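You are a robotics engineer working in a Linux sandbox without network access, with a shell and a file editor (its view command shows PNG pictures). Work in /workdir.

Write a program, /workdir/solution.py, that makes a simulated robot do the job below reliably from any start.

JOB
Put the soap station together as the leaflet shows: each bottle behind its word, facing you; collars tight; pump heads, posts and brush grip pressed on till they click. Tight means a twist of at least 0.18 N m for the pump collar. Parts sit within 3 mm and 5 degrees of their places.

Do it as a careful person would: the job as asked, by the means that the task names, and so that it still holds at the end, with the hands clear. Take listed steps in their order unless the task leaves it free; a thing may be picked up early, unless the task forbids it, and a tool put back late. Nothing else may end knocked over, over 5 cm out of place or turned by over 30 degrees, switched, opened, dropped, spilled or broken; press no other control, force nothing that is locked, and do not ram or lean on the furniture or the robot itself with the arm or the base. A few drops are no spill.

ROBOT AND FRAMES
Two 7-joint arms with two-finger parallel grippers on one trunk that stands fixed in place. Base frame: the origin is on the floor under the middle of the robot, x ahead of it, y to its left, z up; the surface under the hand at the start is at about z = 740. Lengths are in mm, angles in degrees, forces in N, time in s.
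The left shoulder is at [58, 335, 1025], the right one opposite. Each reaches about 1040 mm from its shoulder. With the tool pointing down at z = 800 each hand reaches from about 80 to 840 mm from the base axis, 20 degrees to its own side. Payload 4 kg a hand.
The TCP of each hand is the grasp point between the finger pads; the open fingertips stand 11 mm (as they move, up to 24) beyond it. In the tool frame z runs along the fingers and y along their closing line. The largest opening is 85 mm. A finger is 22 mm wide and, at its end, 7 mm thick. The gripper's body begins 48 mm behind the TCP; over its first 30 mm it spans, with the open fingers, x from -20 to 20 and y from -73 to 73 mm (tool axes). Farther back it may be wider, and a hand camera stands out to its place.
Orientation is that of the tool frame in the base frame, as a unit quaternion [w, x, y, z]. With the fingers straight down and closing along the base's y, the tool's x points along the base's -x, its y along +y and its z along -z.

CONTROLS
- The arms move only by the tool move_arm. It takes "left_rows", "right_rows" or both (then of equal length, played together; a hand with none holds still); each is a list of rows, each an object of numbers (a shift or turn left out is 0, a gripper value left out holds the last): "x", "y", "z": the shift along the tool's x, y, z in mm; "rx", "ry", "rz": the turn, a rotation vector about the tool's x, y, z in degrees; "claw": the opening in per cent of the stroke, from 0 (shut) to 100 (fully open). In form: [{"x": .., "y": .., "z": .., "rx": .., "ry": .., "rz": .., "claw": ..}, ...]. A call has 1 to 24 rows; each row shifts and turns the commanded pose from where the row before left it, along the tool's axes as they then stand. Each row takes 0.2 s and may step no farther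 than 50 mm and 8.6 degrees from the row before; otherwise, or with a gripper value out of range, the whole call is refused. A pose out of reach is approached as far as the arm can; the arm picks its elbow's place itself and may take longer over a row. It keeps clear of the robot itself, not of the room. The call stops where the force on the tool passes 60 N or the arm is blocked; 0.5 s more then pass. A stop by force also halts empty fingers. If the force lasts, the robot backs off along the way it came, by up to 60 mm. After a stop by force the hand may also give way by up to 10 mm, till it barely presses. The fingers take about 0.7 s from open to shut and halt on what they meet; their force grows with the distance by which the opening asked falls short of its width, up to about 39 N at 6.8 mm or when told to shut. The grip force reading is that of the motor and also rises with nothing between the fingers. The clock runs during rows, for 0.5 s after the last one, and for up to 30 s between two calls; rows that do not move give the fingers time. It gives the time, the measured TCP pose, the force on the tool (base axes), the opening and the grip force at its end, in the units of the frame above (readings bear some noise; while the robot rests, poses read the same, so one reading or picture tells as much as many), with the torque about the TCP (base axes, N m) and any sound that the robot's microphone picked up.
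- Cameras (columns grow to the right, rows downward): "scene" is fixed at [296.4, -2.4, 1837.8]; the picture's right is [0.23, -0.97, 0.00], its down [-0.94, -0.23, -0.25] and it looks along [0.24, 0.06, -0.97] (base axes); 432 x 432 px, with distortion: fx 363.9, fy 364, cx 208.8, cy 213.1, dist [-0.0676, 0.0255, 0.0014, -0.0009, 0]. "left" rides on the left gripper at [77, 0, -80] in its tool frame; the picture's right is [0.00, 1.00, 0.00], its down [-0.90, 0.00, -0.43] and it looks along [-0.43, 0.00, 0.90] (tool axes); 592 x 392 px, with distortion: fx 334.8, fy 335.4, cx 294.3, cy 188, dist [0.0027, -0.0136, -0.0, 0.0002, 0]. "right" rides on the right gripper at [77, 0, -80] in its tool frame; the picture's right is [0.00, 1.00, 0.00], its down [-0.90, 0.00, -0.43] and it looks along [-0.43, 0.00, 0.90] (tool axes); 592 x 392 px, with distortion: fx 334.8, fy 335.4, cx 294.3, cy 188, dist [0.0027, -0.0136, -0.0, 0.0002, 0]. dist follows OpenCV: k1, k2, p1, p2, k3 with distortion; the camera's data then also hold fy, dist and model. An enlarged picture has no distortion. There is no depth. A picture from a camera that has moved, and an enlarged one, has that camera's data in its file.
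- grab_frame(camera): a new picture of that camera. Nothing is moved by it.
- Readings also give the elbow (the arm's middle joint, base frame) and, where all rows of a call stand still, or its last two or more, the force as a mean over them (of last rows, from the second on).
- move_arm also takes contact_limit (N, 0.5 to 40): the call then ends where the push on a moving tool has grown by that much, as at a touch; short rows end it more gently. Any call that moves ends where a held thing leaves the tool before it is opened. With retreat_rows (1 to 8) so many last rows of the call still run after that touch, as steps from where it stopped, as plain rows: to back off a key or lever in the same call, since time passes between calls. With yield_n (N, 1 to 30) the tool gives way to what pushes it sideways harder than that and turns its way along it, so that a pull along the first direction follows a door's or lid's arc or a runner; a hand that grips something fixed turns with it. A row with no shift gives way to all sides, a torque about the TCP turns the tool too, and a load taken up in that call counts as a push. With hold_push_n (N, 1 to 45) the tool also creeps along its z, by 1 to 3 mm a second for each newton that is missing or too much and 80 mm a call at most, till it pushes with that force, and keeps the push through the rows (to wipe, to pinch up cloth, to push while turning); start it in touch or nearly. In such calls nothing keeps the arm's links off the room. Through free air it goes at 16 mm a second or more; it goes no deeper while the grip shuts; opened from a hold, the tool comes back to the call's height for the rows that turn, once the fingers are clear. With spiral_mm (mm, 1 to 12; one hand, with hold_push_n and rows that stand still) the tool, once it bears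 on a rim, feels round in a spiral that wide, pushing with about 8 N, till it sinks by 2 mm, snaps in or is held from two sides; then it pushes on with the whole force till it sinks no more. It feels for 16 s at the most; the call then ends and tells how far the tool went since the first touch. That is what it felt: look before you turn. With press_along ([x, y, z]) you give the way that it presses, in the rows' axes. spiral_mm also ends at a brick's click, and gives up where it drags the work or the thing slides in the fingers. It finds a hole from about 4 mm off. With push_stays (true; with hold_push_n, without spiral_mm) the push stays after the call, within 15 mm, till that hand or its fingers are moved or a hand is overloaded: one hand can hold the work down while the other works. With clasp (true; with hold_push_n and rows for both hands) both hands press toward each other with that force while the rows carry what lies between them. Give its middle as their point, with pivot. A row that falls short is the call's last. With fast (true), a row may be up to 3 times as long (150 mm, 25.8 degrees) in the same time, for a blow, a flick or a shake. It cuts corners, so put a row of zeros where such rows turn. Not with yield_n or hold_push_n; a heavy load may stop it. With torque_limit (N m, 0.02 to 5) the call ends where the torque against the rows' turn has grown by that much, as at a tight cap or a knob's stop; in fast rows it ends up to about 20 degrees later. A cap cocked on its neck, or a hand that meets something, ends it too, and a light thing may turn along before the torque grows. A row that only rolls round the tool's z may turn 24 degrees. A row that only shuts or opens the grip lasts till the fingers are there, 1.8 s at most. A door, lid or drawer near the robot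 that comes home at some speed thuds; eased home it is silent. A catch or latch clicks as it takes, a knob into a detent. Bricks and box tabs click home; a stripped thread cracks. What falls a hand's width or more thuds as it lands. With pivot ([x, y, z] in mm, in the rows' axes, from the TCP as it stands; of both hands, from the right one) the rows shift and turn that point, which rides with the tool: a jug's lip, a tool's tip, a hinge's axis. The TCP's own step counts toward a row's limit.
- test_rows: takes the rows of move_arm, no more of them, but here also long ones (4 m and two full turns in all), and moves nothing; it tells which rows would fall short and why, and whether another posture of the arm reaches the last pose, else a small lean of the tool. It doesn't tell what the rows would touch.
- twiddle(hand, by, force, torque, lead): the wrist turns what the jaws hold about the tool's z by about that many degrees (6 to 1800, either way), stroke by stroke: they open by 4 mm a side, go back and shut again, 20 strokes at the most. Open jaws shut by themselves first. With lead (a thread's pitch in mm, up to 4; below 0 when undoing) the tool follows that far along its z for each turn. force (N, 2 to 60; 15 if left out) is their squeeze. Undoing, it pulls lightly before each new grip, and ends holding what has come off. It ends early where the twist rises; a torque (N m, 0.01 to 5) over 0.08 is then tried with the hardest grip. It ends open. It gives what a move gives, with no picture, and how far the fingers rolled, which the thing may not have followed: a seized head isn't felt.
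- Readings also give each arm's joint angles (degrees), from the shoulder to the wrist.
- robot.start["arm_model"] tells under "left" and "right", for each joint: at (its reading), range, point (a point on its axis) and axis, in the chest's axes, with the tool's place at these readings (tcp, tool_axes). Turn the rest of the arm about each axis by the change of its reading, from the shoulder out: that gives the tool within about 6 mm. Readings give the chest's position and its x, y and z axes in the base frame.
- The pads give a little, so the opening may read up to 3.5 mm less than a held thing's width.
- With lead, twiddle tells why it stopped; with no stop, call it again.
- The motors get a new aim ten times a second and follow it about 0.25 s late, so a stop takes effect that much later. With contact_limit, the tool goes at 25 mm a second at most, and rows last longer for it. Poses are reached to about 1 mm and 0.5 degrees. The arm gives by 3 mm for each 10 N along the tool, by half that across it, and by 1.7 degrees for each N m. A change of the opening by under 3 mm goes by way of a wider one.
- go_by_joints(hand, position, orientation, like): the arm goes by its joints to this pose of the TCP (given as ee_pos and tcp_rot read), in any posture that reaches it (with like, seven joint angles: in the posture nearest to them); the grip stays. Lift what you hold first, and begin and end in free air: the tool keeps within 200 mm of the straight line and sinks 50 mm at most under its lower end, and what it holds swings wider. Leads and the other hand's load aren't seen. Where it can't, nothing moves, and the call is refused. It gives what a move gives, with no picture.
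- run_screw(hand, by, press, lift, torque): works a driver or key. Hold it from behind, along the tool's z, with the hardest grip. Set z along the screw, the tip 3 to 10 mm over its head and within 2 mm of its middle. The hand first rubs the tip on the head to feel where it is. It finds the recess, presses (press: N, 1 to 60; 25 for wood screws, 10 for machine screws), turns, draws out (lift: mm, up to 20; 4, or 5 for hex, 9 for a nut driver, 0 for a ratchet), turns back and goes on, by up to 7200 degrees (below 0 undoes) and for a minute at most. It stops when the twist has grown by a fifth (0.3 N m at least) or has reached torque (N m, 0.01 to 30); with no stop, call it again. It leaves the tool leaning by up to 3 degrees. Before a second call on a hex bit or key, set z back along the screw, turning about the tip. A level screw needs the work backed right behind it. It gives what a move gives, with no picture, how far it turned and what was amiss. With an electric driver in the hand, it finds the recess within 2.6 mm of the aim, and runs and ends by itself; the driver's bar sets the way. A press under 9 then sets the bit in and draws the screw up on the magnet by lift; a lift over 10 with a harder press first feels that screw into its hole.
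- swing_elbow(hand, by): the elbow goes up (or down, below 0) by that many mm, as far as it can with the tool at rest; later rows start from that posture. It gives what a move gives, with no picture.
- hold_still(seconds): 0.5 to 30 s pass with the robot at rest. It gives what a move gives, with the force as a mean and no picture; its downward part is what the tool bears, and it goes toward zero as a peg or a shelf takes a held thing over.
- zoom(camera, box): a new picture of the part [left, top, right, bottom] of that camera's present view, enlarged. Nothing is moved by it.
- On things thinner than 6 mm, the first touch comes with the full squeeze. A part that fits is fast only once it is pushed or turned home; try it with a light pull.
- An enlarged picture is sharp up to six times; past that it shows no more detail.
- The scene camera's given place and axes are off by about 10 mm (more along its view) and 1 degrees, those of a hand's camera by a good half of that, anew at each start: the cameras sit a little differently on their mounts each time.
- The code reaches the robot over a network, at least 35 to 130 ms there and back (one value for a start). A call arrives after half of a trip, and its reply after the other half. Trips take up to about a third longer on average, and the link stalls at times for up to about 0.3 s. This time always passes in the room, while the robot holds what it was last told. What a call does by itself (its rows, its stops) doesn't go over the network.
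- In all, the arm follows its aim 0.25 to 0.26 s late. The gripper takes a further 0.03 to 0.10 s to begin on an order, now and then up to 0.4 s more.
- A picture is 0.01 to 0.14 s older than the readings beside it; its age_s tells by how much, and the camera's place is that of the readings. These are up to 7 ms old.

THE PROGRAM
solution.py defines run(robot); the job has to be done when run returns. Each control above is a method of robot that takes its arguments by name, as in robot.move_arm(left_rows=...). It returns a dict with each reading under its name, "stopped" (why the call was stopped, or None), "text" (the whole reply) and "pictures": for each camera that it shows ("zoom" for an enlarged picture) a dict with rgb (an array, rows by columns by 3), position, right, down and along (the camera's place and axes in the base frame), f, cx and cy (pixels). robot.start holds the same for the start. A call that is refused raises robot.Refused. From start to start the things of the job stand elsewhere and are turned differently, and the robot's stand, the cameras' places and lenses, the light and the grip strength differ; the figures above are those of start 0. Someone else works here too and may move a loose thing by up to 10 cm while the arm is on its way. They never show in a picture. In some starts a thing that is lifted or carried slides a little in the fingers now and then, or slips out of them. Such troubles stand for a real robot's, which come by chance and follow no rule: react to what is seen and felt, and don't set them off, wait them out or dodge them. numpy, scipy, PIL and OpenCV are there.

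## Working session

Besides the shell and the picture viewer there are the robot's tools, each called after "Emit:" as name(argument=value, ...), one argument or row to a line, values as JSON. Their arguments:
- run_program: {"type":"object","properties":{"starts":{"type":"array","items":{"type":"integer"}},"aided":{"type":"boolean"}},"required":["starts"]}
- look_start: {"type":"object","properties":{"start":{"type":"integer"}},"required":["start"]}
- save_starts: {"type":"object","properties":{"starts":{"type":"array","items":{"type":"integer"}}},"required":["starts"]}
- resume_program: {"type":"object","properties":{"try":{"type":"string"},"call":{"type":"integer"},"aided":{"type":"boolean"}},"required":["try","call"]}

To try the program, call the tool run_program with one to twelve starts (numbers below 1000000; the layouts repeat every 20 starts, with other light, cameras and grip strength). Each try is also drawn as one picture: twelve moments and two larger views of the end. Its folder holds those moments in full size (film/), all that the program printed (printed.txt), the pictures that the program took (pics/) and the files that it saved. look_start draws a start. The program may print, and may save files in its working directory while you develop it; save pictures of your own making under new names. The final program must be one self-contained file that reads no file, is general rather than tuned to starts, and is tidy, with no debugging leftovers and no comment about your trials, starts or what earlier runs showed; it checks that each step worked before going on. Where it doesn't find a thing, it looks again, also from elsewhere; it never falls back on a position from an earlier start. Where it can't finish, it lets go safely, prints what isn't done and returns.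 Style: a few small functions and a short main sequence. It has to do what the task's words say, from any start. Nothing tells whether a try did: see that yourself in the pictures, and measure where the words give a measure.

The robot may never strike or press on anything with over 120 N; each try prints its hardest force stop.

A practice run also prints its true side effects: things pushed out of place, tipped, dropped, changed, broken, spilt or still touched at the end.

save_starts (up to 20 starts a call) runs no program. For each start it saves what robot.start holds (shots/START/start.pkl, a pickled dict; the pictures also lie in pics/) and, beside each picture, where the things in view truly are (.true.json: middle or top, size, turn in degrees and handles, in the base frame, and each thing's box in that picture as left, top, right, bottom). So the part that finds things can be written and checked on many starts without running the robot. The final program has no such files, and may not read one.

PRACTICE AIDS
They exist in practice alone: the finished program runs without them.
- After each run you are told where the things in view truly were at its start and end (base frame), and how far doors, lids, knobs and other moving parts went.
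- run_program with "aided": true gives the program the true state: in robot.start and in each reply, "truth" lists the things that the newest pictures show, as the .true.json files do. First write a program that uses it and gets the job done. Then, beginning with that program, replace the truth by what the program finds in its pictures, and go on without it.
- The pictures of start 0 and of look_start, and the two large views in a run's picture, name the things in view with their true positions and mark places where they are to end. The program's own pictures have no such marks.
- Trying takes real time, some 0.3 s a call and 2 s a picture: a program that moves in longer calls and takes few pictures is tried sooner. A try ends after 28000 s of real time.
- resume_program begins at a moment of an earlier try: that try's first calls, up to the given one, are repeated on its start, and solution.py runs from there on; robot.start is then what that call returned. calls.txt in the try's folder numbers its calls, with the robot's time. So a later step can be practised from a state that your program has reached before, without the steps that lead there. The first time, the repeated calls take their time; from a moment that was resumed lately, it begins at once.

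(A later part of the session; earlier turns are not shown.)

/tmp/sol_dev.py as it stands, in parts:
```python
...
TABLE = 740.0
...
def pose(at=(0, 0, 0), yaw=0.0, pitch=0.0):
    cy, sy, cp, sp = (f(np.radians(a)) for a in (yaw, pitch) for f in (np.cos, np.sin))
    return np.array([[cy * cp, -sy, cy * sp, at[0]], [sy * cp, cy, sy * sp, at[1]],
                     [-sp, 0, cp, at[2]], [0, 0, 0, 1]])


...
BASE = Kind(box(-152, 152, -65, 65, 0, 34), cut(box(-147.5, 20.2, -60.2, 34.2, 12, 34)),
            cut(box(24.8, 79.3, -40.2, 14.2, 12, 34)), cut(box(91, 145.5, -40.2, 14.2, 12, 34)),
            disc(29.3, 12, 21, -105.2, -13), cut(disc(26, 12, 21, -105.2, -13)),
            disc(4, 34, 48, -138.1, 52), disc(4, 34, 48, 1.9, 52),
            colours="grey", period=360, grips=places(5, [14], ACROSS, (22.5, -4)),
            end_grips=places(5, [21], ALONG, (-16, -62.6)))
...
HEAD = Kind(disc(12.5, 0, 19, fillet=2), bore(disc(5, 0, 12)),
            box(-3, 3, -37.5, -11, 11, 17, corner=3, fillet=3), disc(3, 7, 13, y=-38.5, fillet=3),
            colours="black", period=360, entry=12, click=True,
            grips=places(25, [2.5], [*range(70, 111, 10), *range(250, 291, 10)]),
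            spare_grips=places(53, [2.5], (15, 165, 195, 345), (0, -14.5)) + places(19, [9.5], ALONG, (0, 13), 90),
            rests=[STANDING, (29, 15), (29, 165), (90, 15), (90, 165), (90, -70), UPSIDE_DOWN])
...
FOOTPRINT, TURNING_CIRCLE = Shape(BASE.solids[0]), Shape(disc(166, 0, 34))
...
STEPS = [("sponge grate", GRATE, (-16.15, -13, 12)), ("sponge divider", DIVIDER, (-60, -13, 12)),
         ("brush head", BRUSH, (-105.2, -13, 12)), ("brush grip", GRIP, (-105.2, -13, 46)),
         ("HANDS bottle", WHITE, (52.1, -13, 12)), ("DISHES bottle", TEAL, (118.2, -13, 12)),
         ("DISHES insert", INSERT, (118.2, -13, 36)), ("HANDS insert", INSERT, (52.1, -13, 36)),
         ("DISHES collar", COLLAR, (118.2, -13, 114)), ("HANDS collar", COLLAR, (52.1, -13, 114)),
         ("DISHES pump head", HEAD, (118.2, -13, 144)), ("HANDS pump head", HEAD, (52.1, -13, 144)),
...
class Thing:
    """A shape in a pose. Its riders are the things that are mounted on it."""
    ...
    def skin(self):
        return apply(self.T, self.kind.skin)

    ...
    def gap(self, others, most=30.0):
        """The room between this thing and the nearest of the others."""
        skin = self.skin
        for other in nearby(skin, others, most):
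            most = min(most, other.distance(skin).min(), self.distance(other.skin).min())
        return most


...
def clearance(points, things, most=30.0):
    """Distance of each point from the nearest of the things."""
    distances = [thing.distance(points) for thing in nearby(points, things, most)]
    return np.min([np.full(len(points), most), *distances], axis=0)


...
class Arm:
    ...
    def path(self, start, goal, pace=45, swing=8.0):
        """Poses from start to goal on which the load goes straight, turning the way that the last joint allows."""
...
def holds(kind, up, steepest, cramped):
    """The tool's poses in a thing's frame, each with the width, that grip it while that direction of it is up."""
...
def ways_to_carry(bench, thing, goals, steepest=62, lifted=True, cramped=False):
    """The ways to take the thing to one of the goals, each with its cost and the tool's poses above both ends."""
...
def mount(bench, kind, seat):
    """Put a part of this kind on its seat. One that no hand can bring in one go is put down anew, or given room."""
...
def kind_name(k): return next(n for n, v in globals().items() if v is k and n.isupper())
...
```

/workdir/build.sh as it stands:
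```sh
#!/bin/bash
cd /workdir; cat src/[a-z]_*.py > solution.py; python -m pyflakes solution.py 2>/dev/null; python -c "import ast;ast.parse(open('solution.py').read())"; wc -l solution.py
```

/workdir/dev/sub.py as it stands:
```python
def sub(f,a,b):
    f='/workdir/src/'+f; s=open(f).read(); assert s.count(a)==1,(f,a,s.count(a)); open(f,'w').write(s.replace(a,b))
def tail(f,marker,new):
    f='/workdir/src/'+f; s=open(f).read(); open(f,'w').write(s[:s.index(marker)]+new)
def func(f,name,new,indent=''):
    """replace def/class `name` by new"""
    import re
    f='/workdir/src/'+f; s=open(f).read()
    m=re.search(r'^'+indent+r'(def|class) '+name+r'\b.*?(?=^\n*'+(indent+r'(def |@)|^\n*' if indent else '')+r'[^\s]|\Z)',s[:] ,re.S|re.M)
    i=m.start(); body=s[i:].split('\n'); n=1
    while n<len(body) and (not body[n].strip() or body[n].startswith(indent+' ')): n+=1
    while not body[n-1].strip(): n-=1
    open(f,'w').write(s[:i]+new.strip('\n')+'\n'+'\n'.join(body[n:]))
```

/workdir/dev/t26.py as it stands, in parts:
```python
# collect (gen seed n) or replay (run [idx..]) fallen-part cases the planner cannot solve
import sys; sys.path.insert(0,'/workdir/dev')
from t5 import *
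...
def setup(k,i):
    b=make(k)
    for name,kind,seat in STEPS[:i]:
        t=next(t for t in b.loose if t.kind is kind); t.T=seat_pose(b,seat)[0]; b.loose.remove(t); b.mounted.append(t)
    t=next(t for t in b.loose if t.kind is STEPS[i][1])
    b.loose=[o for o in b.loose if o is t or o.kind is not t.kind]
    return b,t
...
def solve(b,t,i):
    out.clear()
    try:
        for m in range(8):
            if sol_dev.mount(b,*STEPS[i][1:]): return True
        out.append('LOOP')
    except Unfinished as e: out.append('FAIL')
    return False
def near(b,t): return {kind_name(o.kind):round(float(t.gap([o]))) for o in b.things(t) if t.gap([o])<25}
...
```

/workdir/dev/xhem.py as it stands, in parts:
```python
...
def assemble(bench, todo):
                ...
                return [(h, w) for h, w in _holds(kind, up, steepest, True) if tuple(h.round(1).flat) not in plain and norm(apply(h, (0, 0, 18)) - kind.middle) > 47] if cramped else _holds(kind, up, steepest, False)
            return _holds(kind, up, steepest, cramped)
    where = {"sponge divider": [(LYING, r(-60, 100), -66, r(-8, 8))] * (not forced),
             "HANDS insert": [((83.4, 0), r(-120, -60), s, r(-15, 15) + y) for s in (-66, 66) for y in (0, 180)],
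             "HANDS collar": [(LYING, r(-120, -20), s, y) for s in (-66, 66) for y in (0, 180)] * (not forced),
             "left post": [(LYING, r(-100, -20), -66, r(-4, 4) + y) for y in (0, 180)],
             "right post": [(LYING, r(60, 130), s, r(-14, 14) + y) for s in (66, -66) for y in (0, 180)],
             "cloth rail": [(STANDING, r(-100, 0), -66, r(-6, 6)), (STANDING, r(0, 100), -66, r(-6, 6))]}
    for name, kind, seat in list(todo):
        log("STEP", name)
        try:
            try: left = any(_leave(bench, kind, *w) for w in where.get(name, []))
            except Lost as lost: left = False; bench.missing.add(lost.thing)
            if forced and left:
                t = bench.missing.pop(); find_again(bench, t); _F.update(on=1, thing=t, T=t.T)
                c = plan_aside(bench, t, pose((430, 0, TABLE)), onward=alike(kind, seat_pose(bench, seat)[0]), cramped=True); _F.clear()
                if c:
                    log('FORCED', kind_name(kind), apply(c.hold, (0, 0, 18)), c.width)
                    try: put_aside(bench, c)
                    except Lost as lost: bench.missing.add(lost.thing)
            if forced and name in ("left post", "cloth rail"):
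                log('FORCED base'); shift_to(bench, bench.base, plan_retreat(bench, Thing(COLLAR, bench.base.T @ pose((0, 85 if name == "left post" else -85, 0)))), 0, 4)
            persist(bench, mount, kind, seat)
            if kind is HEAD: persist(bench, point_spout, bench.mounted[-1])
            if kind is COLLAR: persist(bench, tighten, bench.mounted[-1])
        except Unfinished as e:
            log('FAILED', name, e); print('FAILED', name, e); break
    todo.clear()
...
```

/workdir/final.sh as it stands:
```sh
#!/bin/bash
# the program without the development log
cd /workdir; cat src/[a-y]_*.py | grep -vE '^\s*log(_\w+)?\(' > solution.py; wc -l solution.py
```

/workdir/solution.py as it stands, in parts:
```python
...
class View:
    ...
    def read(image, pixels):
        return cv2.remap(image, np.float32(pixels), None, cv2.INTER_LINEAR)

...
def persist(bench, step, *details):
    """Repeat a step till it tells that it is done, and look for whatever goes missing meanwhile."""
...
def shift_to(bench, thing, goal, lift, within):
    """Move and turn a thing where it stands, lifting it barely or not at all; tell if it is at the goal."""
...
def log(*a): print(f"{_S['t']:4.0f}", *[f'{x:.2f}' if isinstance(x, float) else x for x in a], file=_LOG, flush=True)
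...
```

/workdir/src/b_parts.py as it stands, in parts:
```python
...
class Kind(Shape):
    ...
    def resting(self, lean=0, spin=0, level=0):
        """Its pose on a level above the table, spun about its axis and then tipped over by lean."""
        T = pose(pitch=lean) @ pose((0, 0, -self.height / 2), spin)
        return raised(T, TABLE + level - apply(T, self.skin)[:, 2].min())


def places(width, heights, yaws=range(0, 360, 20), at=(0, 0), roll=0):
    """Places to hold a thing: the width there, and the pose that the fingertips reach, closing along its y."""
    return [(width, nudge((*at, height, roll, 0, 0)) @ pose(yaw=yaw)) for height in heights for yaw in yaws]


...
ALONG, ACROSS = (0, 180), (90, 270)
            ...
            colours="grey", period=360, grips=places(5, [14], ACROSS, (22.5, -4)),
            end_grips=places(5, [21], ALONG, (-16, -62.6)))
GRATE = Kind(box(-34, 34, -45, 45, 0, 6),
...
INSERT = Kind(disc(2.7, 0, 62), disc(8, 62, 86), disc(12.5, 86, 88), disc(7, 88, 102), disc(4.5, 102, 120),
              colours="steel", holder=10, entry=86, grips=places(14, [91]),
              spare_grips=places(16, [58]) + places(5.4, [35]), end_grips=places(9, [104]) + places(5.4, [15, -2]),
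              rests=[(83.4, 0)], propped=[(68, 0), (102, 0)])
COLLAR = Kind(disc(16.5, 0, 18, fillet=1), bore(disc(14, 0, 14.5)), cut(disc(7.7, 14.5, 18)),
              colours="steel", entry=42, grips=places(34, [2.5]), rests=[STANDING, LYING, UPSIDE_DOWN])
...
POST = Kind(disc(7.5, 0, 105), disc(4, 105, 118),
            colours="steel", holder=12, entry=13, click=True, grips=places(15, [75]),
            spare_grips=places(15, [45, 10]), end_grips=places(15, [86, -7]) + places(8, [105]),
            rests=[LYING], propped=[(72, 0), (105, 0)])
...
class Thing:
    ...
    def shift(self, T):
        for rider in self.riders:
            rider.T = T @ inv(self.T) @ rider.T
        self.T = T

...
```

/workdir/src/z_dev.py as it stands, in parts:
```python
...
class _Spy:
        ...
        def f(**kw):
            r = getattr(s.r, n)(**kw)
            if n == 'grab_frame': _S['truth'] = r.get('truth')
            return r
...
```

View /tmp/m1.png

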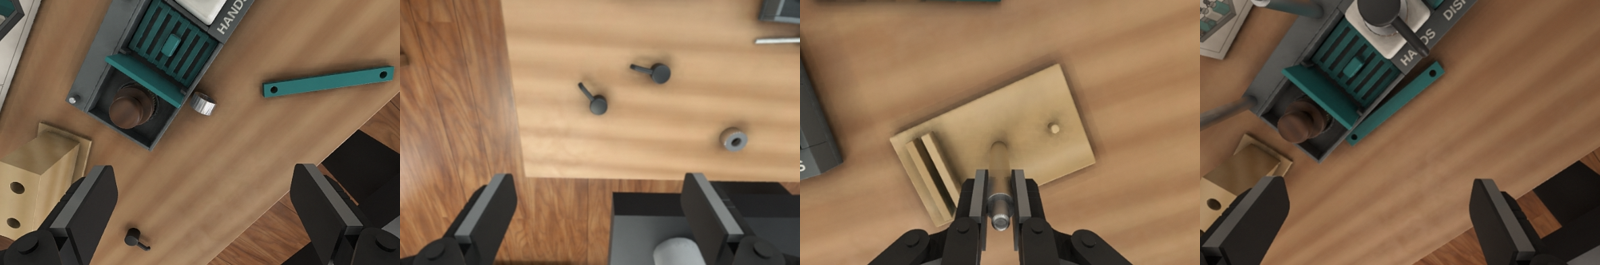

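```bash
cd /workdir; cat > /tmp/e2.py <<'E'
import sys; sys.path.insert(0,'/workdir/dev')
from t26 import *
for k,i,base,lf,T in [(8,7,(555,153,-92),(664,88,4),pose((476,241,0),y)@INSERT.resting(83.4,0)) for y in (85,-95)]+[(6,9,(644,21,-87),(790,108,2),pose((553,72,0),-80)@COLLAR.resting(90,0)),(12,13,(548,-39,-94),(704,-6,0),pose((472,-10,0),86)@POST.resting(90,0)),(17,14,(658,68,-86),(816,60,6),pose((580,80,TABLE),94)),(0,14,(623,30,-90),(790,30,0),pose((545,50,TABLE),90)),(12,13,(548,-39,-94),(704,-6,0),pose((623,-162,0),73)@POST.resting(90,0))]:
    b,t=setup(k,i); b.base.shift(pose((*base[:2],TABLE),base[2])); b.fixed[-1].T=pose((*lf[:2],TABLE),lf[2],25); t.T=T; nr=near(b,t); solve(b,t,i); print(k,nr,*out,flush=True)
E
grep "FIT again" runs/036_start588/log.txt | grep INSERT | sort -k7 -n -r | head -1 | cut -c1-150; python /tmp/e2.py; python - <<'E'
import sys; sys.path.insert(0,'/workdir/dev')
from sub import *
sub('b_parts.py',"            end_grips=places(5, [21], ALONG, (-16, -62.6)))","            end_grips=[grip for width, at in ((5, (0, -62.6)), (5, (-30, -62.6)), (31, (-30, 49.6)))\n                       for grip in places(width, [21], ALONG, at)])")
E
echo; python /tmp/e2.py
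```

```text
 407 FIT again 0.47 0.06 INSERT 0.79 [476.5 242.3 750.9] yaw -85.1 tilt 83.0 | off [0.5 1.3 1.9] true yaw 17.00 tilt 83
8 {'BASE': 3, 'GRATE': 24, 'DIVIDER': 22} HEl0,0>0/0.6 HEl15,15>0/0.3 BAl0,0>0/6.2 [ 17. -11.] INl7,7>83/3.2 INl38,45>0/2.5
8 {'BASE': 6, 'GRATE': 15, 'DIVIDER': 12} HEl0,0>0/0.6 HEl0,0>0/0.3 BAl0,0>0/6.2 [ 17. -11.] INl7,7>83/1.1 INl38,45>0/2.4
6 {'BASE': 6, 'GRATE': 13, 'DIVIDER': 13} RAr0,0>0/0.2 FAIL
12 {'BASE': 5, 'GRATE': 13, 'DIVIDER': 12} RAl0,0>0/0.3 BAr0,0>0/6.3 [45. -3.] POr30,60>0/3.6
17 {'BASE': 3, 'GRATE': 10, 'DIVIDER': 9} BAl15,15>0/8.0 [31. 63.] RAl30,30>0/1.8
0 {'BASE': 4, 'GRATE': 11, 'DIVIDER': 10} BAr0,0>0/6.8 [45.  0.] RAl15,15>0/2.1
12 {'BASE': 5} BAr0,0>0/6.3 [-20.  40.] POr30,60>0/4.4

8 {'BASE': 3, 'GRATE': 24, 'DIVIDER': 22} HEl0,0>0/0.6 HEl15,15>0/0.3 BAl0,0>0/5.2 [ 17. -11.] INl7,7>83/3.2 INl38,45>0/2.5
8 {'BASE': 6, 'GRATE': 15, 'DIVIDER': 12} HEl0,0>0/0.6 HEl0,0>0/0.3 BAl0,0>0/5.2 [ 17. -11.] INl7,7>83/1.1 INl38,45>0/2.4
6 {'BASE': 6, 'GRATE': 13, 'DIVIDER': 13} RAr0,0>0/0.2 FAIL
12 {'BASE': 5, 'GRATE': 13, 'DIVIDER': 12} RAl0,0>0/0.3 BAr15,15>0/5.5 [45. -3.] POr30,60>0/3.6
17 {'BASE': 3, 'GRATE': 10, 'DIVIDER': 9} BAl30,30>0/6.7 [31. 63.] RAl30,30>0/1.8
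0 {'BASE': 4, 'GRATE': 11, 'DIVIDER': 10} BAr0,0>0/6.5 [45.  0.] RAl15,15>0/2.1
12 {'BASE': 5} BAl0,0>0/5.3 [-20.  40.] POl45,45>0/4.4
```

```bash
cd /workdir; awk '$1>=400 && $1<=500' runs/036_start588/log.txt | grep -E "PLAN|test|FAILED|LOST" | cut -c1-220; grep -E "FIT survey (INSERT|POST|DIVIDER|BASE)" runs/036_start588/log.txt | cut -c1-90; awk '$1>=772 && $1<=790' runs/036_start586/log.txt | grep -E "PLAN|test|FAILED|LOST" | cut -c1-220;  grep "FIT again" runs/036_start586/log.txt | tail -18 | sort -k7 -n -r | head -2 | cut -c1-150; cat > /tmp/e3.py <<'E'
import sys; sys.path.insert(0,'/workdir/dev')
from t26 import *
import traceback
for k,i,base,lf,T in [(6,9,(644,21,-87),(790,108,2),pose((553,72,0),-80)@COLLAR.resting(90,0)),(8,7,(555,153,-92),(664,88,4),pose((476.5,242.3,1.9),-85.1)@INSERT.resting(83.4,0))]:
    b,t=setup(k,i); b.base.shift(pose((*base[:2],TABLE),base[2])); b.fixed[-1].T=pose((*lf[:2],TABLE),lf[2],25); t.T=T
    print(t.skin[:,2].min(), Thing(FOOTPRINT,b.base.T).gap(b.fixed), {kind_name(o.kind):round(Thing(FOOTPRINT,b.base.T).gap([o],60)) for o in b.fixed+b.loose})
    try:
        for m in range(8):
            if sol_dev.mount(b,*STEPS[i][1:]): break
    except Unfinished: print([f.name for f in traceback.extract_tb(sys.exc_info()[2])])
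    print(out)
E
python /tmp/e3.py
```

```text
 407 test left 9 every row is in reach
 407 PLAN HEAD left 0.17 tilts 0 0 winds 212.97 225.34 to [430. 420. 766.] 0.00
 451 test left 9 every row is in reach
 451 PLAN HEAD left 0.44 tilts 0 0 winds 241.33 215.28 to [380. 500. 766.] 0.00
 494 FAILED HANDS insert I find no way to take a part and put it down anew
  87 FIT survey BASE 0.71 [554.9 154.2 764. ] yaw -92.1 tilt 0.0 | off [-0.1  1.2  0. ] tr
  87 FIT survey DIVIDER 0.67 [579.6 -61.  783. ] yaw 77.2 tilt 0.0 | off [-0.4  1.   0. ] 
  87 FIT survey INSERT 0.75 [565.8 462.8 810. ] yaw -3.1 tilt 0.0 | off [0.8 1.8 0. ] true
  87 FIT survey INSERT 0.67 [573.4 403.1 810. ] yaw 2.9 tilt 0.0 | off [0.4 1.1 0. ] true 
  87 FIT survey POST 0.67 [ 566.1 -119.4  811. ] yaw -0.5 tilt 0.0 | off [-0.9  0.6  0. ] 
  87 FIT survey POST 0.73 [ 554.9 -171.1  811. ] yaw 0.0 tilt 0.0 | off [-0.1  0.9  0. ] t
 786 FAILED HANDS collar I find no way to take a part and put it down anew
 786 FIT again 0.42 0.06 COLLAR 0.77 [554.3  70.9 758.5] yaw -79.3 tilt 89.9 | off [ 1.3 -1.1  1.5] true yaw -169.00 tilt 90
 786 FIT again 0.42 0 COLLAR 0.75 [553.9  70.9 756.3] yaw -79.5 tilt 90.0 | off [ 0.9 -1.1 -0.7] true yaw -169.00 tilt 90
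740.0 30.0 {'HOLDER': 52, 'BOARD': 43, 'LEAFLET': 60, 'RAIL': 60, 'COLLAR': 6, 'HEAD': 13, 'POST': 60}
['<module>', 'mount', 'make_room', 'clear', 'fake_aside']
['RAr0,0>0/0.2']
741.9 21.930936461821737 {'HOLDER': 53, 'BOARD': 22, 'LEAFLET': 22, 'RAIL': 60, 'COLLAR': 60, 'HEAD': 60, 'INSERT': 1, 'POST': 60}
['RAr0,0>0/0.2', 'HEl0,0>0/0.6', 'HEl0,0>0/0.3', 'BAl0,0>0/5.2', '[ 17. -11.]', 'INl7,7>83/0.3', 'INl38,45>0/2.4']
```

```bash
cd /workdir; grep "FIT again" runs/036_start588/log.txt | grep INSERT | awk '{print $7+$4/2-$5, $0}' | sort -n -r | head -2 | cut -c1-150; grep "FIT refit BASE" runs/036_start588/log.txt | tail -1 | cut -c1-100; cat > /tmp/e3.py <<'E'
import sys; sys.path.insert(0,'/workdir/dev')
from t26 import *
b,t=setup(8,7); b.base.shift(pose((554.9,154.2,TABLE),-92.1)); b.fixed[-1].T=pose((664,88,TABLE),4,25); t.T=pose((476.5,242.3,1.9),-85.1)@INSERT.resting(83.4,0)
b.loose=[o for o in b.loose if o.kind is not HEAD]
before=clearance(t.skin,[Thing(FOOTPRINT,b.base.T)],50)
new=BASE.end_grips
for way in range(30,151,30):
    g=Thing(FOOTPRINT,b.base.T@pose(yaw=way)@pose((20,0,0),-way)); a=clearance(t.skin,[g],50); n=[]
    for G in (places(5,[21],ALONG,(-16,-62.6)),new):
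        BASE.end_grips=G; holds.cache_clear(); n.append(len(list(ways_to_carry(b,b.base,[g.T],62,False,True))))
    print(way,round(g.gap(b.fixed),1),round(a.mean()-before.mean(),1),n)
E
python /tmp/e3.py
```

```text
1.02  407 FIT again 0.60 0.06 INSERT 0.78 [476.5 242.1 750.9] yaw -85.2 tilt 83.0 | off [0.5 1.1 1.9] true yaw 17.00 tilt 83
1.015  407 FIT again 0.47 0 INSERT 0.78 [476.4 242.2 749.5] yaw -85.1 tilt 83.4 | off [0.4 1.2 0.5] true yaw 17.00 tilt 83
 309 FIT refit BASE 0.72 [555.9 155.4 764. ] yaw -92.1 tilt 0.0 | off [0.9 2.4 0. ] true yaw -92.00 
30 6.1 10.1 [0, 11]
60 5.5 17.3 [0, 11]
90 1.8 20.0 [0, 11]
120 4.5 17.3 [0, 11]
150 11.8 10.0 [0, 11]
```

```bash
cd /workdir; python - <<'E'
s=open('dev/xhem.py').read()
s=s.replace("    for name, kind, seat in list(todo):\n","    only = 'HANDS insert' if bench.base.T[1, 3] > 120 else 'right post' if bench.base.T[0, 3] < 600 else 'cloth rail'\n    where = {only: where[only]}\n    for name, kind, seat in list(todo):\n")
s=s.replace("            persist(bench, mount, kind, seat)\n","""            if name in ("DISHES pump head", "HANDS pump head") and only == 'cloth rail':
                keep = BASE.end_grips; BASE.end_grips = keep[4:] if name[0] == 'D' else keep[2:4]; holds.cache_clear()
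                try: log('FORCED base', name); shift_to(bench, bench.base, bench.base.T @ pose((0, -25 if name[0] == 'D' else 25, 0)), 0, 4)
                except Unfinished as e: log('SKIP base', e)
                BASE.end_grips = keep; holds.cache_clear()
            persist(bench, mount, kind, seat)
""")
open('dev/xhem2.py','w').write(s)
E
./build.sh; cat dev/xhem2.py >> solution.py
```

```text
1609 solution.py
```

Emit:
run_program(
  starts=[607,608,612,610],
  aided=true,
)

```text
start 607: the program ran to its end; ended at 1332 s after 695 calls; force stops 0; side effects: none; picture: runs/037_start607/film.png
truly, at the start (base frame, mm): soap station base middle [613.0, 0.0, 764.0], turned -92.0 degrees; white soap bottle middle [474.0, 321.0, 795.0], turned 24.0 degrees; pump insert middle [607.0, 276.0, 810.0], turned 85.0 degrees; teal soap bottle middle [459.0, 181.0, 795.0], turned 37.0 degrees; pump insert middle [602.0, 217.0, 810.0], turned 85.0 degrees; sponge divider middle [630.0, -293.0, 783.0], turned -97.0 degrees; sponge grate middle [484.0, -427.0, 754.0], turned 165.0 degrees; brush head middle [418.0, -276.0, 762.0], turned -80.0 degrees; cloth rail middle [394.0, -136.0, 746.0], turned 123.0 degrees; pump collar middle [433.0, 85.0, 749.0], turned -167.0 degrees; pump head middle [394.0, 289.0, 749.0], turned 118.0 degrees; rail post middle [623.0, -352.0, 811.0], turned 83.0 degrees; pump collar middle [491.0, -241.0, 749.0], turned 13.0 degrees; pump head middle [341.0, 123.0, 749.0], turned -12.0 degrees; rail post middle [616.0, -405.0, 811.0], turned 83.0 degrees; brush grip middle [352.0, -400.0, 756.0], turned 67.0 degrees
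truly, at the end (base frame, mm): soap station base middle [612.0, 0.0, 764.0], turned -92.0 degrees; white soap bottle middle [597.0, -52.0, 807.0], turned -91.0 degrees; pump insert middle [598.0, -52.0, 836.0], turned 63.0 degrees; teal soap bottle middle [595.0, -117.0, 807.0], turned -92.0 degrees; pump insert middle [596.0, -117.0, 836.0], turned 52.0 degrees; sponge divider middle [602.0, 60.0, 783.0], turned -92.0 degrees; sponge grate middle [600.0, 15.0, 766.0], turned 88.0 degrees; brush head middle [603.0, 106.0, 774.0], turned -72.0 degrees; cloth rail middle [528.0, -40.0, 746.0], turned 83.0 degrees; pump collar middle [595.0, -117.0, 858.0], turned 150.0 degrees; pump head middle [583.0, -50.0, 893.0], turned -97.0 degrees; rail post middle [663.0, -4.0, 833.0], turned 111.0 degrees; pump collar middle [597.0, -52.0, 858.0], turned 7.0 degrees; pump head middle [581.0, -116.0, 894.0], turned -92.0 degrees; rail post middle [668.0, 136.0, 833.0], turned 110.0 degrees; brush grip middle [603.0, 106.0, 802.0], turned 104.0 degrees
truly, parts that move: pizza box lid flap turns from 90 (shut) to 0 (open) degrees: 0 at the start, 0 to 0 on the way, 0 at the end; pizza box left lid wing turns from 90 (shut) to 0 (open) degrees: 0 at the start, 0 to 0 on the way, 0 at the end
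FAILED cloth rail it didn't work in several tries

start 608: the program ran to its end; ended at 963 s after 513 calls; force stops 0; side effects: none; picture: runs/037_start608/film.png
truly, at the start (base frame, mm): soap station base middle [555.0, 153.0, 764.0], turned -92.0 degrees; white soap bottle middle [405.0, 545.0, 795.0], turned -125.0 degrees; pump insert middle [565.0, 461.0, 810.0], turned 98.0 degrees; teal soap bottle middle [386.0, 393.0, 795.0], turned -96.0 degrees; pump insert middle [573.0, 402.0, 810.0], turned 98.0 degrees; sponge divider middle [580.0, -62.0, 783.0], turned -103.0 degrees; sponge grate middle [339.0, -339.0, 754.0], turned -77.0 degrees; brush head middle [394.0, -69.0, 762.0], turned 179.0 degrees; cloth rail middle [281.0, -175.0, 746.0], turned 85.0 degrees; pump collar middle [332.0, 293.0, 749.0], turned 37.0 degrees; pump head middle [474.0, 350.0, 749.0], turned 133.0 degrees; rail post middle [567.0, -120.0, 811.0], turned 77.0 degrees; pump collar middle [308.0, -35.0, 749.0], turned -177.0 degrees; pump head middle [398.0, 316.0, 749.0], turned 139.0 degrees; rail post middle [555.0, -172.0, 811.0], turned 77.0 degrees; brush grip middle [342.0, -135.0, 756.0], turned -15.0 degrees
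truly, at the end (base frame, mm): soap station base middle [568.0, 145.0, 764.0], turned -93.0 degrees; white soap bottle middle [552.0, 93.0, 807.0], turned -94.0 degrees; teal soap bottle middle [550.0, 28.0, 807.0], turned -93.0 degrees; sponge divider middle [559.0, 205.0, 783.0], turned -93.0 degrees; sponge grate middle [556.0, 163.0, 766.0], turned 87.0 degrees; brush head middle [562.0, 250.0, 774.0], turned -147.0 degrees; cloth rail middle [623.0, 210.0, 885.0], turned 87.0 degrees; pump collar middle [552.0, 93.0, 858.0], turned -11.0 degrees; pump head middle [538.0, 94.0, 894.0], turned -93.0 degrees; rail post middle [628.0, 280.0, 833.0], turned 124.0 degrees; pump collar middle [550.0, 28.0, 858.0], turned 165.0 degrees; pump head middle [535.0, 29.0, 894.0], turned -93.0 degrees; rail post middle [620.0, 140.0, 833.0], turned 123.0 degrees; brush grip middle [562.0, 250.0, 802.0], turned 37.0 degrees; pizza box lid flap middle [455.0, -603.0, 741.0], turned to 0.0 degrees (shut 90.0, open 0.0); pizza box left lid wing middle [349.0, -711.0, 741.0], turned to 0.0 degrees (shut 90.0, open 0.0)
truly, parts that move: pizza box lid flap turns from 90 (shut) to 0 (open) degrees: 0 at the start, 0 to 0 on the way, 0 at the end; pizza box left lid wing turns from 90 (shut) to 0 (open) degrees: 0 at the start, 0 to 0 on the way, 0 at the end

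start 612: the program ran to its end; ended at 932 s after 493 calls; force stops 0; side effects: none; picture: runs/037_start612/film.png
truly, at the start (base frame, mm): soap station base middle [548.0, -39.0, 764.0], turned -94.0 degrees; white soap bottle middle [363.0, 202.0, 795.0], turned -74.0 degrees; pump insert middle [587.0, 258.0, 810.0], turned 74.0 degrees; teal soap bottle middle [467.0, 221.0, 795.0], turned 74.0 degrees; pump insert middle [571.0, 200.0, 810.0], turned 74.0 degrees; sponge divider middle [507.0, -299.0, 783.0], turned -86.0 degrees; sponge grate middle [470.0, -582.0, 754.0], turned -49.0 degrees; brush head middle [353.0, -427.0, 762.0], turned 154.0 degrees; cloth rail middle [417.0, -60.0, 746.0], turned -80.0 degrees; pump collar middle [485.0, 295.0, 749.0], turned 105.0 degrees; pump head middle [338.0, -329.0, 749.0], turned -40.0 degrees; rail post middle [511.0, -359.0, 811.0], turned 94.0 degrees; pump collar middle [349.0, -124.0, 749.0], turned -159.0 degrees; pump head middle [285.0, -17.0, 749.0], turned 48.0 degrees; rail post middle [515.0, -412.0, 811.0], turned 94.0 degrees; brush grip middle [702.0, -367.0, 756.0], turned 167.0 degrees
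truly, at the end (base frame, mm): soap station base middle [548.0, -39.0, 764.0], turned -94.0 degrees; white soap bottle middle [532.0, -90.0, 807.0], turned -94.0 degrees; teal soap bottle middle [527.0, -156.0, 807.0], turned -92.0 degrees; sponge divider middle [540.0, 22.0, 783.0], turned -94.0 degrees; sponge grate middle [538.0, -22.0, 766.0], turned -94.0 degrees; brush head middle [543.0, 65.0, 774.0], turned -162.0 degrees; cloth rail middle [605.0, 25.0, 885.0], turned -94.0 degrees; pump collar middle [532.0, -90.0, 858.0], turned 114.0 degrees; pump head middle [518.0, -89.0, 894.0], turned -93.0 degrees; rail post middle [609.0, 95.0, 833.0], turned 143.0 degrees; pump collar middle [527.0, -156.0, 858.0], turned 178.0 degrees; pump head middle [513.0, -155.0, 894.0], turned -94.0 degrees; rail post middle [600.0, -45.0, 833.0], turned 62.0 degrees; brush grip middle [543.0, 65.0, 802.0], turned -146.0 degrees; pizza box lid flap middle [455.0, -803.0, 741.0], turned to 0.0 degrees (shut 90.0, open 0.0); post holder middle [510.0, -354.0, 753.0], turned -86.0 degrees
truly, parts that move: pizza box lid flap turns from 90 (shut) to 0 (open) degrees: 0 at the start, 0 to 0 on the way, 0 at the end

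start 610: the program ran to its end; ended at 900 s after 461 calls; force stops 0; side effects: none; picture: runs/037_start610/film.png
truly, at the start (base frame, mm): soap station base middle [531.0, 14.0, 764.0], turned -86.0 degrees; white soap bottle middle [440.0, 348.0, 795.0], turned 42.0 degrees; pump insert middle [555.0, 330.0, 810.0], turned 90.0 degrees; teal soap bottle middle [377.0, 224.0, 795.0], turned -138.0 degrees; pump insert middle [555.0, 270.0, 810.0], turned 90.0 degrees; sponge divider middle [554.0, -198.0, 783.0], turned -95.0 degrees; sponge grate middle [381.0, -445.0, 754.0], turned 71.0 degrees; brush head middle [644.0, -417.0, 762.0], turned 89.0 degrees; cloth rail middle [392.0, -280.0, 746.0], turned 39.0 degrees; pump collar middle [740.0, 323.0, 749.0], turned 134.0 degrees; pump head middle [399.0, 71.0, 749.0], turned 112.0 degrees; rail post middle [549.0, -258.0, 811.0], turned 85.0 degrees; pump collar middle [413.0, -61.0, 749.0], turned 145.0 degrees; pump head middle [289.0, 85.0, 749.0], turned -58.0 degrees; rail post middle [544.0, -311.0, 811.0], turned 85.0 degrees; brush grip middle [378.0, -151.0, 756.0], turned -3.0 degrees
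truly, at the end (base frame, mm): soap station base middle [531.0, 13.0, 764.0], turned -86.0 degrees; white soap bottle middle [522.0, -39.0, 807.0], turned -85.0 degrees; pump insert middle [527.0, -104.0, 836.0], turned 52.0 degrees; teal soap bottle middle [526.0, -104.0, 807.0], turned -86.0 degrees; pump insert middle [523.0, -39.0, 836.0], turned 52.0 degrees; sponge divider middle [514.0, 73.0, 783.0], turned -86.0 degrees; sponge grate middle [518.0, 29.0, 766.0], turned 93.0 degrees; brush head middle [513.0, 117.0, 774.0], turned 143.0 degrees; cloth rail middle [579.0, 85.0, 885.0], turned 94.0 degrees; pump collar middle [522.0, -39.0, 858.0], turned 87.0 degrees; pump head middle [508.0, -40.0, 894.0], turned -87.0 degrees; rail post middle [583.0, 15.0, 833.0], turned -50.0 degrees; pump collar middle [526.0, -104.0, 858.0], turned 130.0 degrees; pump head middle [512.0, -105.0, 894.0], turned -86.0 degrees; rail post middle [575.0, 154.0, 833.0], turned 98.0 degrees; brush grip middle [513.0, 117.0, 802.0], turned 32.0 degrees
```

```bash
cd /workdir; for s in 607 608 612 610; do echo "== $s"; grep -E " leaflet \(|DROPPED|LOST|FAILED|PLAN (BASE|RAIL)|FORCED|SKIP base|spout" runs/037_start$s/log.txt | sed -E 's/ winds.* to / /; s/ +/ /g; s/tilts//; s/PLAN //; s/I find.*//' | tr '\n' ';' ; echo; done; t=$(grep "DROPPED RAIL" runs/037_start607/log.txt | awk '{print $1}'); awk -v t=$t '$1>=t+14 && $1<=t+50' runs/037_start607/log.txt | grep -v "FIT again" | cut -c1-210 | sed -E 's/ +/ /g; s/ j \[[^]]*\]//' | head -36
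```

```text
== 607
 82 leaflet (756-94j) 8 0.76; 194 LOST GRIP; 652 FORCED base DISHES pump head; 652 BASE right 5.73  15 15 [638.5 25.1 786.2] 0.00; 704 spout 0.00 0.97; 704 FORCED base HANDS pump head; 704 BASE right 6.59  0 0 [555.3 29.9 784.9] 0.00; 771 spout 2.50 1.31; 792 spout 0.00 0.66; 855 RAIL left 5.38  60 60 [528.5 -24.1 815.5] 0.00; 881 DROPPED RAIL [526.8 -39.4 740. ] 50.00; 902 BASE right 6.14  0 0 [587.8 -22.2 784.9] 0.00; 919 LOST BASE; 943 BASE right 6.23  0 0 [586.9 -23. 784.9] 0.00; 953 LOST BASE; 980 BASE right 6.23  0 0 [586.9 -22.9 784.9] 0.00; 990 LOST BASE;1018 BASE right 6.23  0 0 [586.8 -22.7 784.9] 0.00;1027 LOST BASE;1054 BASE right 6.23  0 0 [586.8 -22.8 784.9] 0.00;1063 LOST BASE;1092 BASE right 6.23  0 0 [586.8 -22.7 784.9] 0.00;1101 LOST BASE;1129 BASE right 6.23  0 0 [587. -22.6 784.9] 0.00;1139 LOST BASE;1166 BASE right 6.23  0 0 [586.9 -23. 784.9] 0.00;1177 LOST BASE;1205 BASE right 6.23  0 0 [587. -22.9 784.9] 0.00;1215 LOST BASE;1242 BASE right 6.23  0 0 [586.6 -22.7 784.9] 0.00;1251 LOST BASE;1278 BASE right 6.23  0 0 [586.7 -22.9 784.9] 0.00;1290 LOST BASE;1317 BASE right 6.23  0 0 [587. -22.9 784.9] 0.00;1326 LOST BASE;1326 FAILED cloth rail it didn't work in several tries;
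== 608
 86 leaflet (662+98j) 4 0.68; 379 DROPPED INSERT [490.4 313.2 742.6] 8.00; 477 BASE left 5.21  0 0 [621.8 171.8 784. ] 0.00; 544 LOST COLLAR; 819 spout 2.00 0.48; 853 spout -0.50 0.51; 926 RAIL left 0.14  0 0 [622.6 210.6 905.4] 0.00;
== 612
 77 leaflet (704-4j) 0 0.84; 185 LOST BRUSH; 554 LOST COLLAR; 721 spout 0.00 0.58; 747 spout 0.00 0.49; 802 DROPPED POST [ 635.8 -114.5 747.4] 35.00; 902 RAIL left 0.38  0 0 [603.9 23.8 905.4] 0.00;
== 610
 81 leaflet (668-78j) -12 0.76; 666 spout 1.50 0.60; 702 spout -0.50 0.72; 757 DROPPED POST [609.4 -33. 747.4] 50.00; 866 RAIL right 0.78  0 0 [579.6 84.8 905.4] 0.00;
 898 r [531.1 -17.2 972.3] F [ 0.3 -0.8 0.4] w 85.30 
 898 move [532.2 -18.5 971.9] err [ 0.5 -1.6 -0.5 0.3 0.1 0. ]
 898 picture 102
 902 r [544.4 -68.4 970.4] F [ 0.7 0.1 -0.3] w 85.30 
 902 move [545.4 -69.3 970.2] err [-1.3 0.4 -0.2 0.3 -0.2 0. ]
 902 picture 103
 902 test right 9 every row is in reach
 902 PLAN BASE right 6.14 tilts 0 0 winds 126.17 122.34 to [587.8 -22.2 784.9] 0.00
 911 r [549.3 2.5 961.3] F [ 0.3 0. -0.7] w 11.70 
 911 move [549.6 1.6 959.8] err [ 0.8 -0.3 -1.5 -0.2 0. 0. ]
 913 r [548.3 4.1 821.7] F [ 0.3 -0.3 0.4] w 11.70 
 913 move [549.6 1.6 822. ] err [ 2.4 -1.4 0.2 0. 0. 0. ]
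 913 picture 104
 913 FIT refit BASE 0.74 [612.6 -0.6 764. ] yaw -92.0 tilt 0.0 | off [ 0.6 -0.6 0. ] true yaw -92.00 tilt 0
 914 r [548.7 3.3 816.5] F [0.2 0.8 0.8] w 11.70 
 914 move [550. 1.5 816. ] err [ 1.7 -1.3 -0.5 -0.1 -0.1 0.1]
 915 r [549.3 2.6 816.5] F [ 0.1 -0.1 0.4] w 11.70 
 915 move [550. 1.5 816. ] err [ 1. -0.7 -0.5 -0.1 -0.1 0.1]
 916 r [550. 0.6 816.5] F [ 0.6 0.4 -0.4] w 11.70 
 916 move [550. 1.5 816. ] err [-1. 0.1 -0.5 0.3 0.2 -0.3]
 917 r [550.5 0.1 815.7] F [-0.2 -0.3 0.5] w 11.70 
 917 move [550. 1.5 816. ] err [-1.5 0.6 0.3 -0.2 -0.2 -0.3]
 918 r [549.6 2.1 811.2] F [-2. 0.2 2.9] w 11.70 ["stopped in row 3 (right hand): the force on the tool changed by as much as was asked; the commanded pose now lies on t
 918 move [550. 1.5 784.9] err [ 0.5 -0.4 -26.2 -0.7 -0.4 -0.2]
 919 r [550.7 0.8 820.9] F [ 0.1 0.1 -0.4] w 11.70 
 919 move [550. 1.5 822. ] err [-0.7 0.8 1.1 0.8 0.6 -0. ]
 919 LOST BASE
 920 r [551.2 0.8 942.1] F [ 0. 0.5 -0.5] w 11.70 
 920 move [550.4 1.2 943.2] err [-0.4 0.9 1.2 0.4 0.3 -0. ]
 924 r [ 390.5 -572.5 1047.8] F [-0.2 -0.3 0. ] w 11.70 
 924 move [ 390. -570. 1050.] err [-0.3 2.6 2.2 0.4 -0.1 -0.2]
 930 l [564. 2.5 966.5] F [ 0.2 0.7 -0.1] w 85.40 
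 930 move [564.1 2.5 967.8] err [ 0.1 0.1 1.3 -0.4 0.1 0. ]
 930 picture 105
```

```bash
cd /workdir; ls runs/037_start607/film; grep -n "hand(" src/*.py | cut -c1-140; grep "stopped in row" runs/037_start607/log.txt | awk '$1>900' | cut -c1-75 | sed -E 's/ +/ /g' | head -6; python - <<'E'
import glob
from PIL import Image
fs=sorted(glob.glob('runs/037_start607/film/*.png'))[-5:]
ims=[Image.open(f).convert('RGB') for f in fs]; print(ims[0].size)
w,h=ims[0].size
im=Image.new('RGB',(360*5,480))
for i,p in enumerate(ims): im.paste(p.crop((int(w*.3),int(h*.15),int(w*.75),int(h*.75))).resize((360,480),Image.BICUBIC),(i*360,0))
im.save('/tmp/m1.png')
E
```

```text
00_0s.png
01_40s.png
02_82s.png
03_129s.png
04_186s.png
05_265s.png
06_333s.png
07_527s.png
08_809s.png
09_1001s.png
10_1174s.png
11_1332s.png
src/a_shapes.py:187:def hand(opening):
src/f_bench.py:45:        body = np.concatenate([hand(40).skin, *([apply(arm.held, arm.load.kind.skin)] if arm.load else [])])
src/g_plan.py:37:            and all(Thing(hand(width + spare), T).gap([thing]) > 0.5 for spare in (SPARE_TAKING, 4)))
src/g_plan.py:69:            open_hand = Thing(hand(opening), T)
src/h_job.py:41:def seen_in_hand(view, kind, guess, reach=3, freedom=(0.5,) * 6):
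src/h_job.py:51:    before = seen_in_hand(arm.sight, kind, arm.held, 5, freedom)[1]
src/h_job.py:52:    then, now = (seen_in_hand(each, kind, before)[0] for each in (arm.sight, view))
src/h_job.py:59:    share, after = max((seen_in_hand(view, kind, slide @ before, 8, freedom) for slide in slides),
src/h_job.py:61:    gain, loss = share - now, then - seen_in_hand(arm.sight, kind, after)[0]
 918 r [549.6 2.1 811.2] F [-2. 0.2 2.9] w 11.70 j [ 48 53 28 7
 952 r [551.1 1.6 810.1] F [-1.3 0.3 2.6] w 11.70 j [ 48 53 27 7
 989 r [550.6 1.7 810.9] F [-2.2 -0.5 3.5] w 11.70 j [ 47 52 26 7
1026 r [550.5 0.8 811.2] F [-1.2 0.8 3.3] w 11.70 j [ 47 52 26 7
1062 r [550.2 2.7 810.1] F [-0.7 -0.1 2.1] w 11.70 j [ 47 52 26 7
1100 r [549.4 1.4 810.5] F [-0.9 0. 2.3] w 11.70 j [ 47 52 25 7
(640, 400)
```

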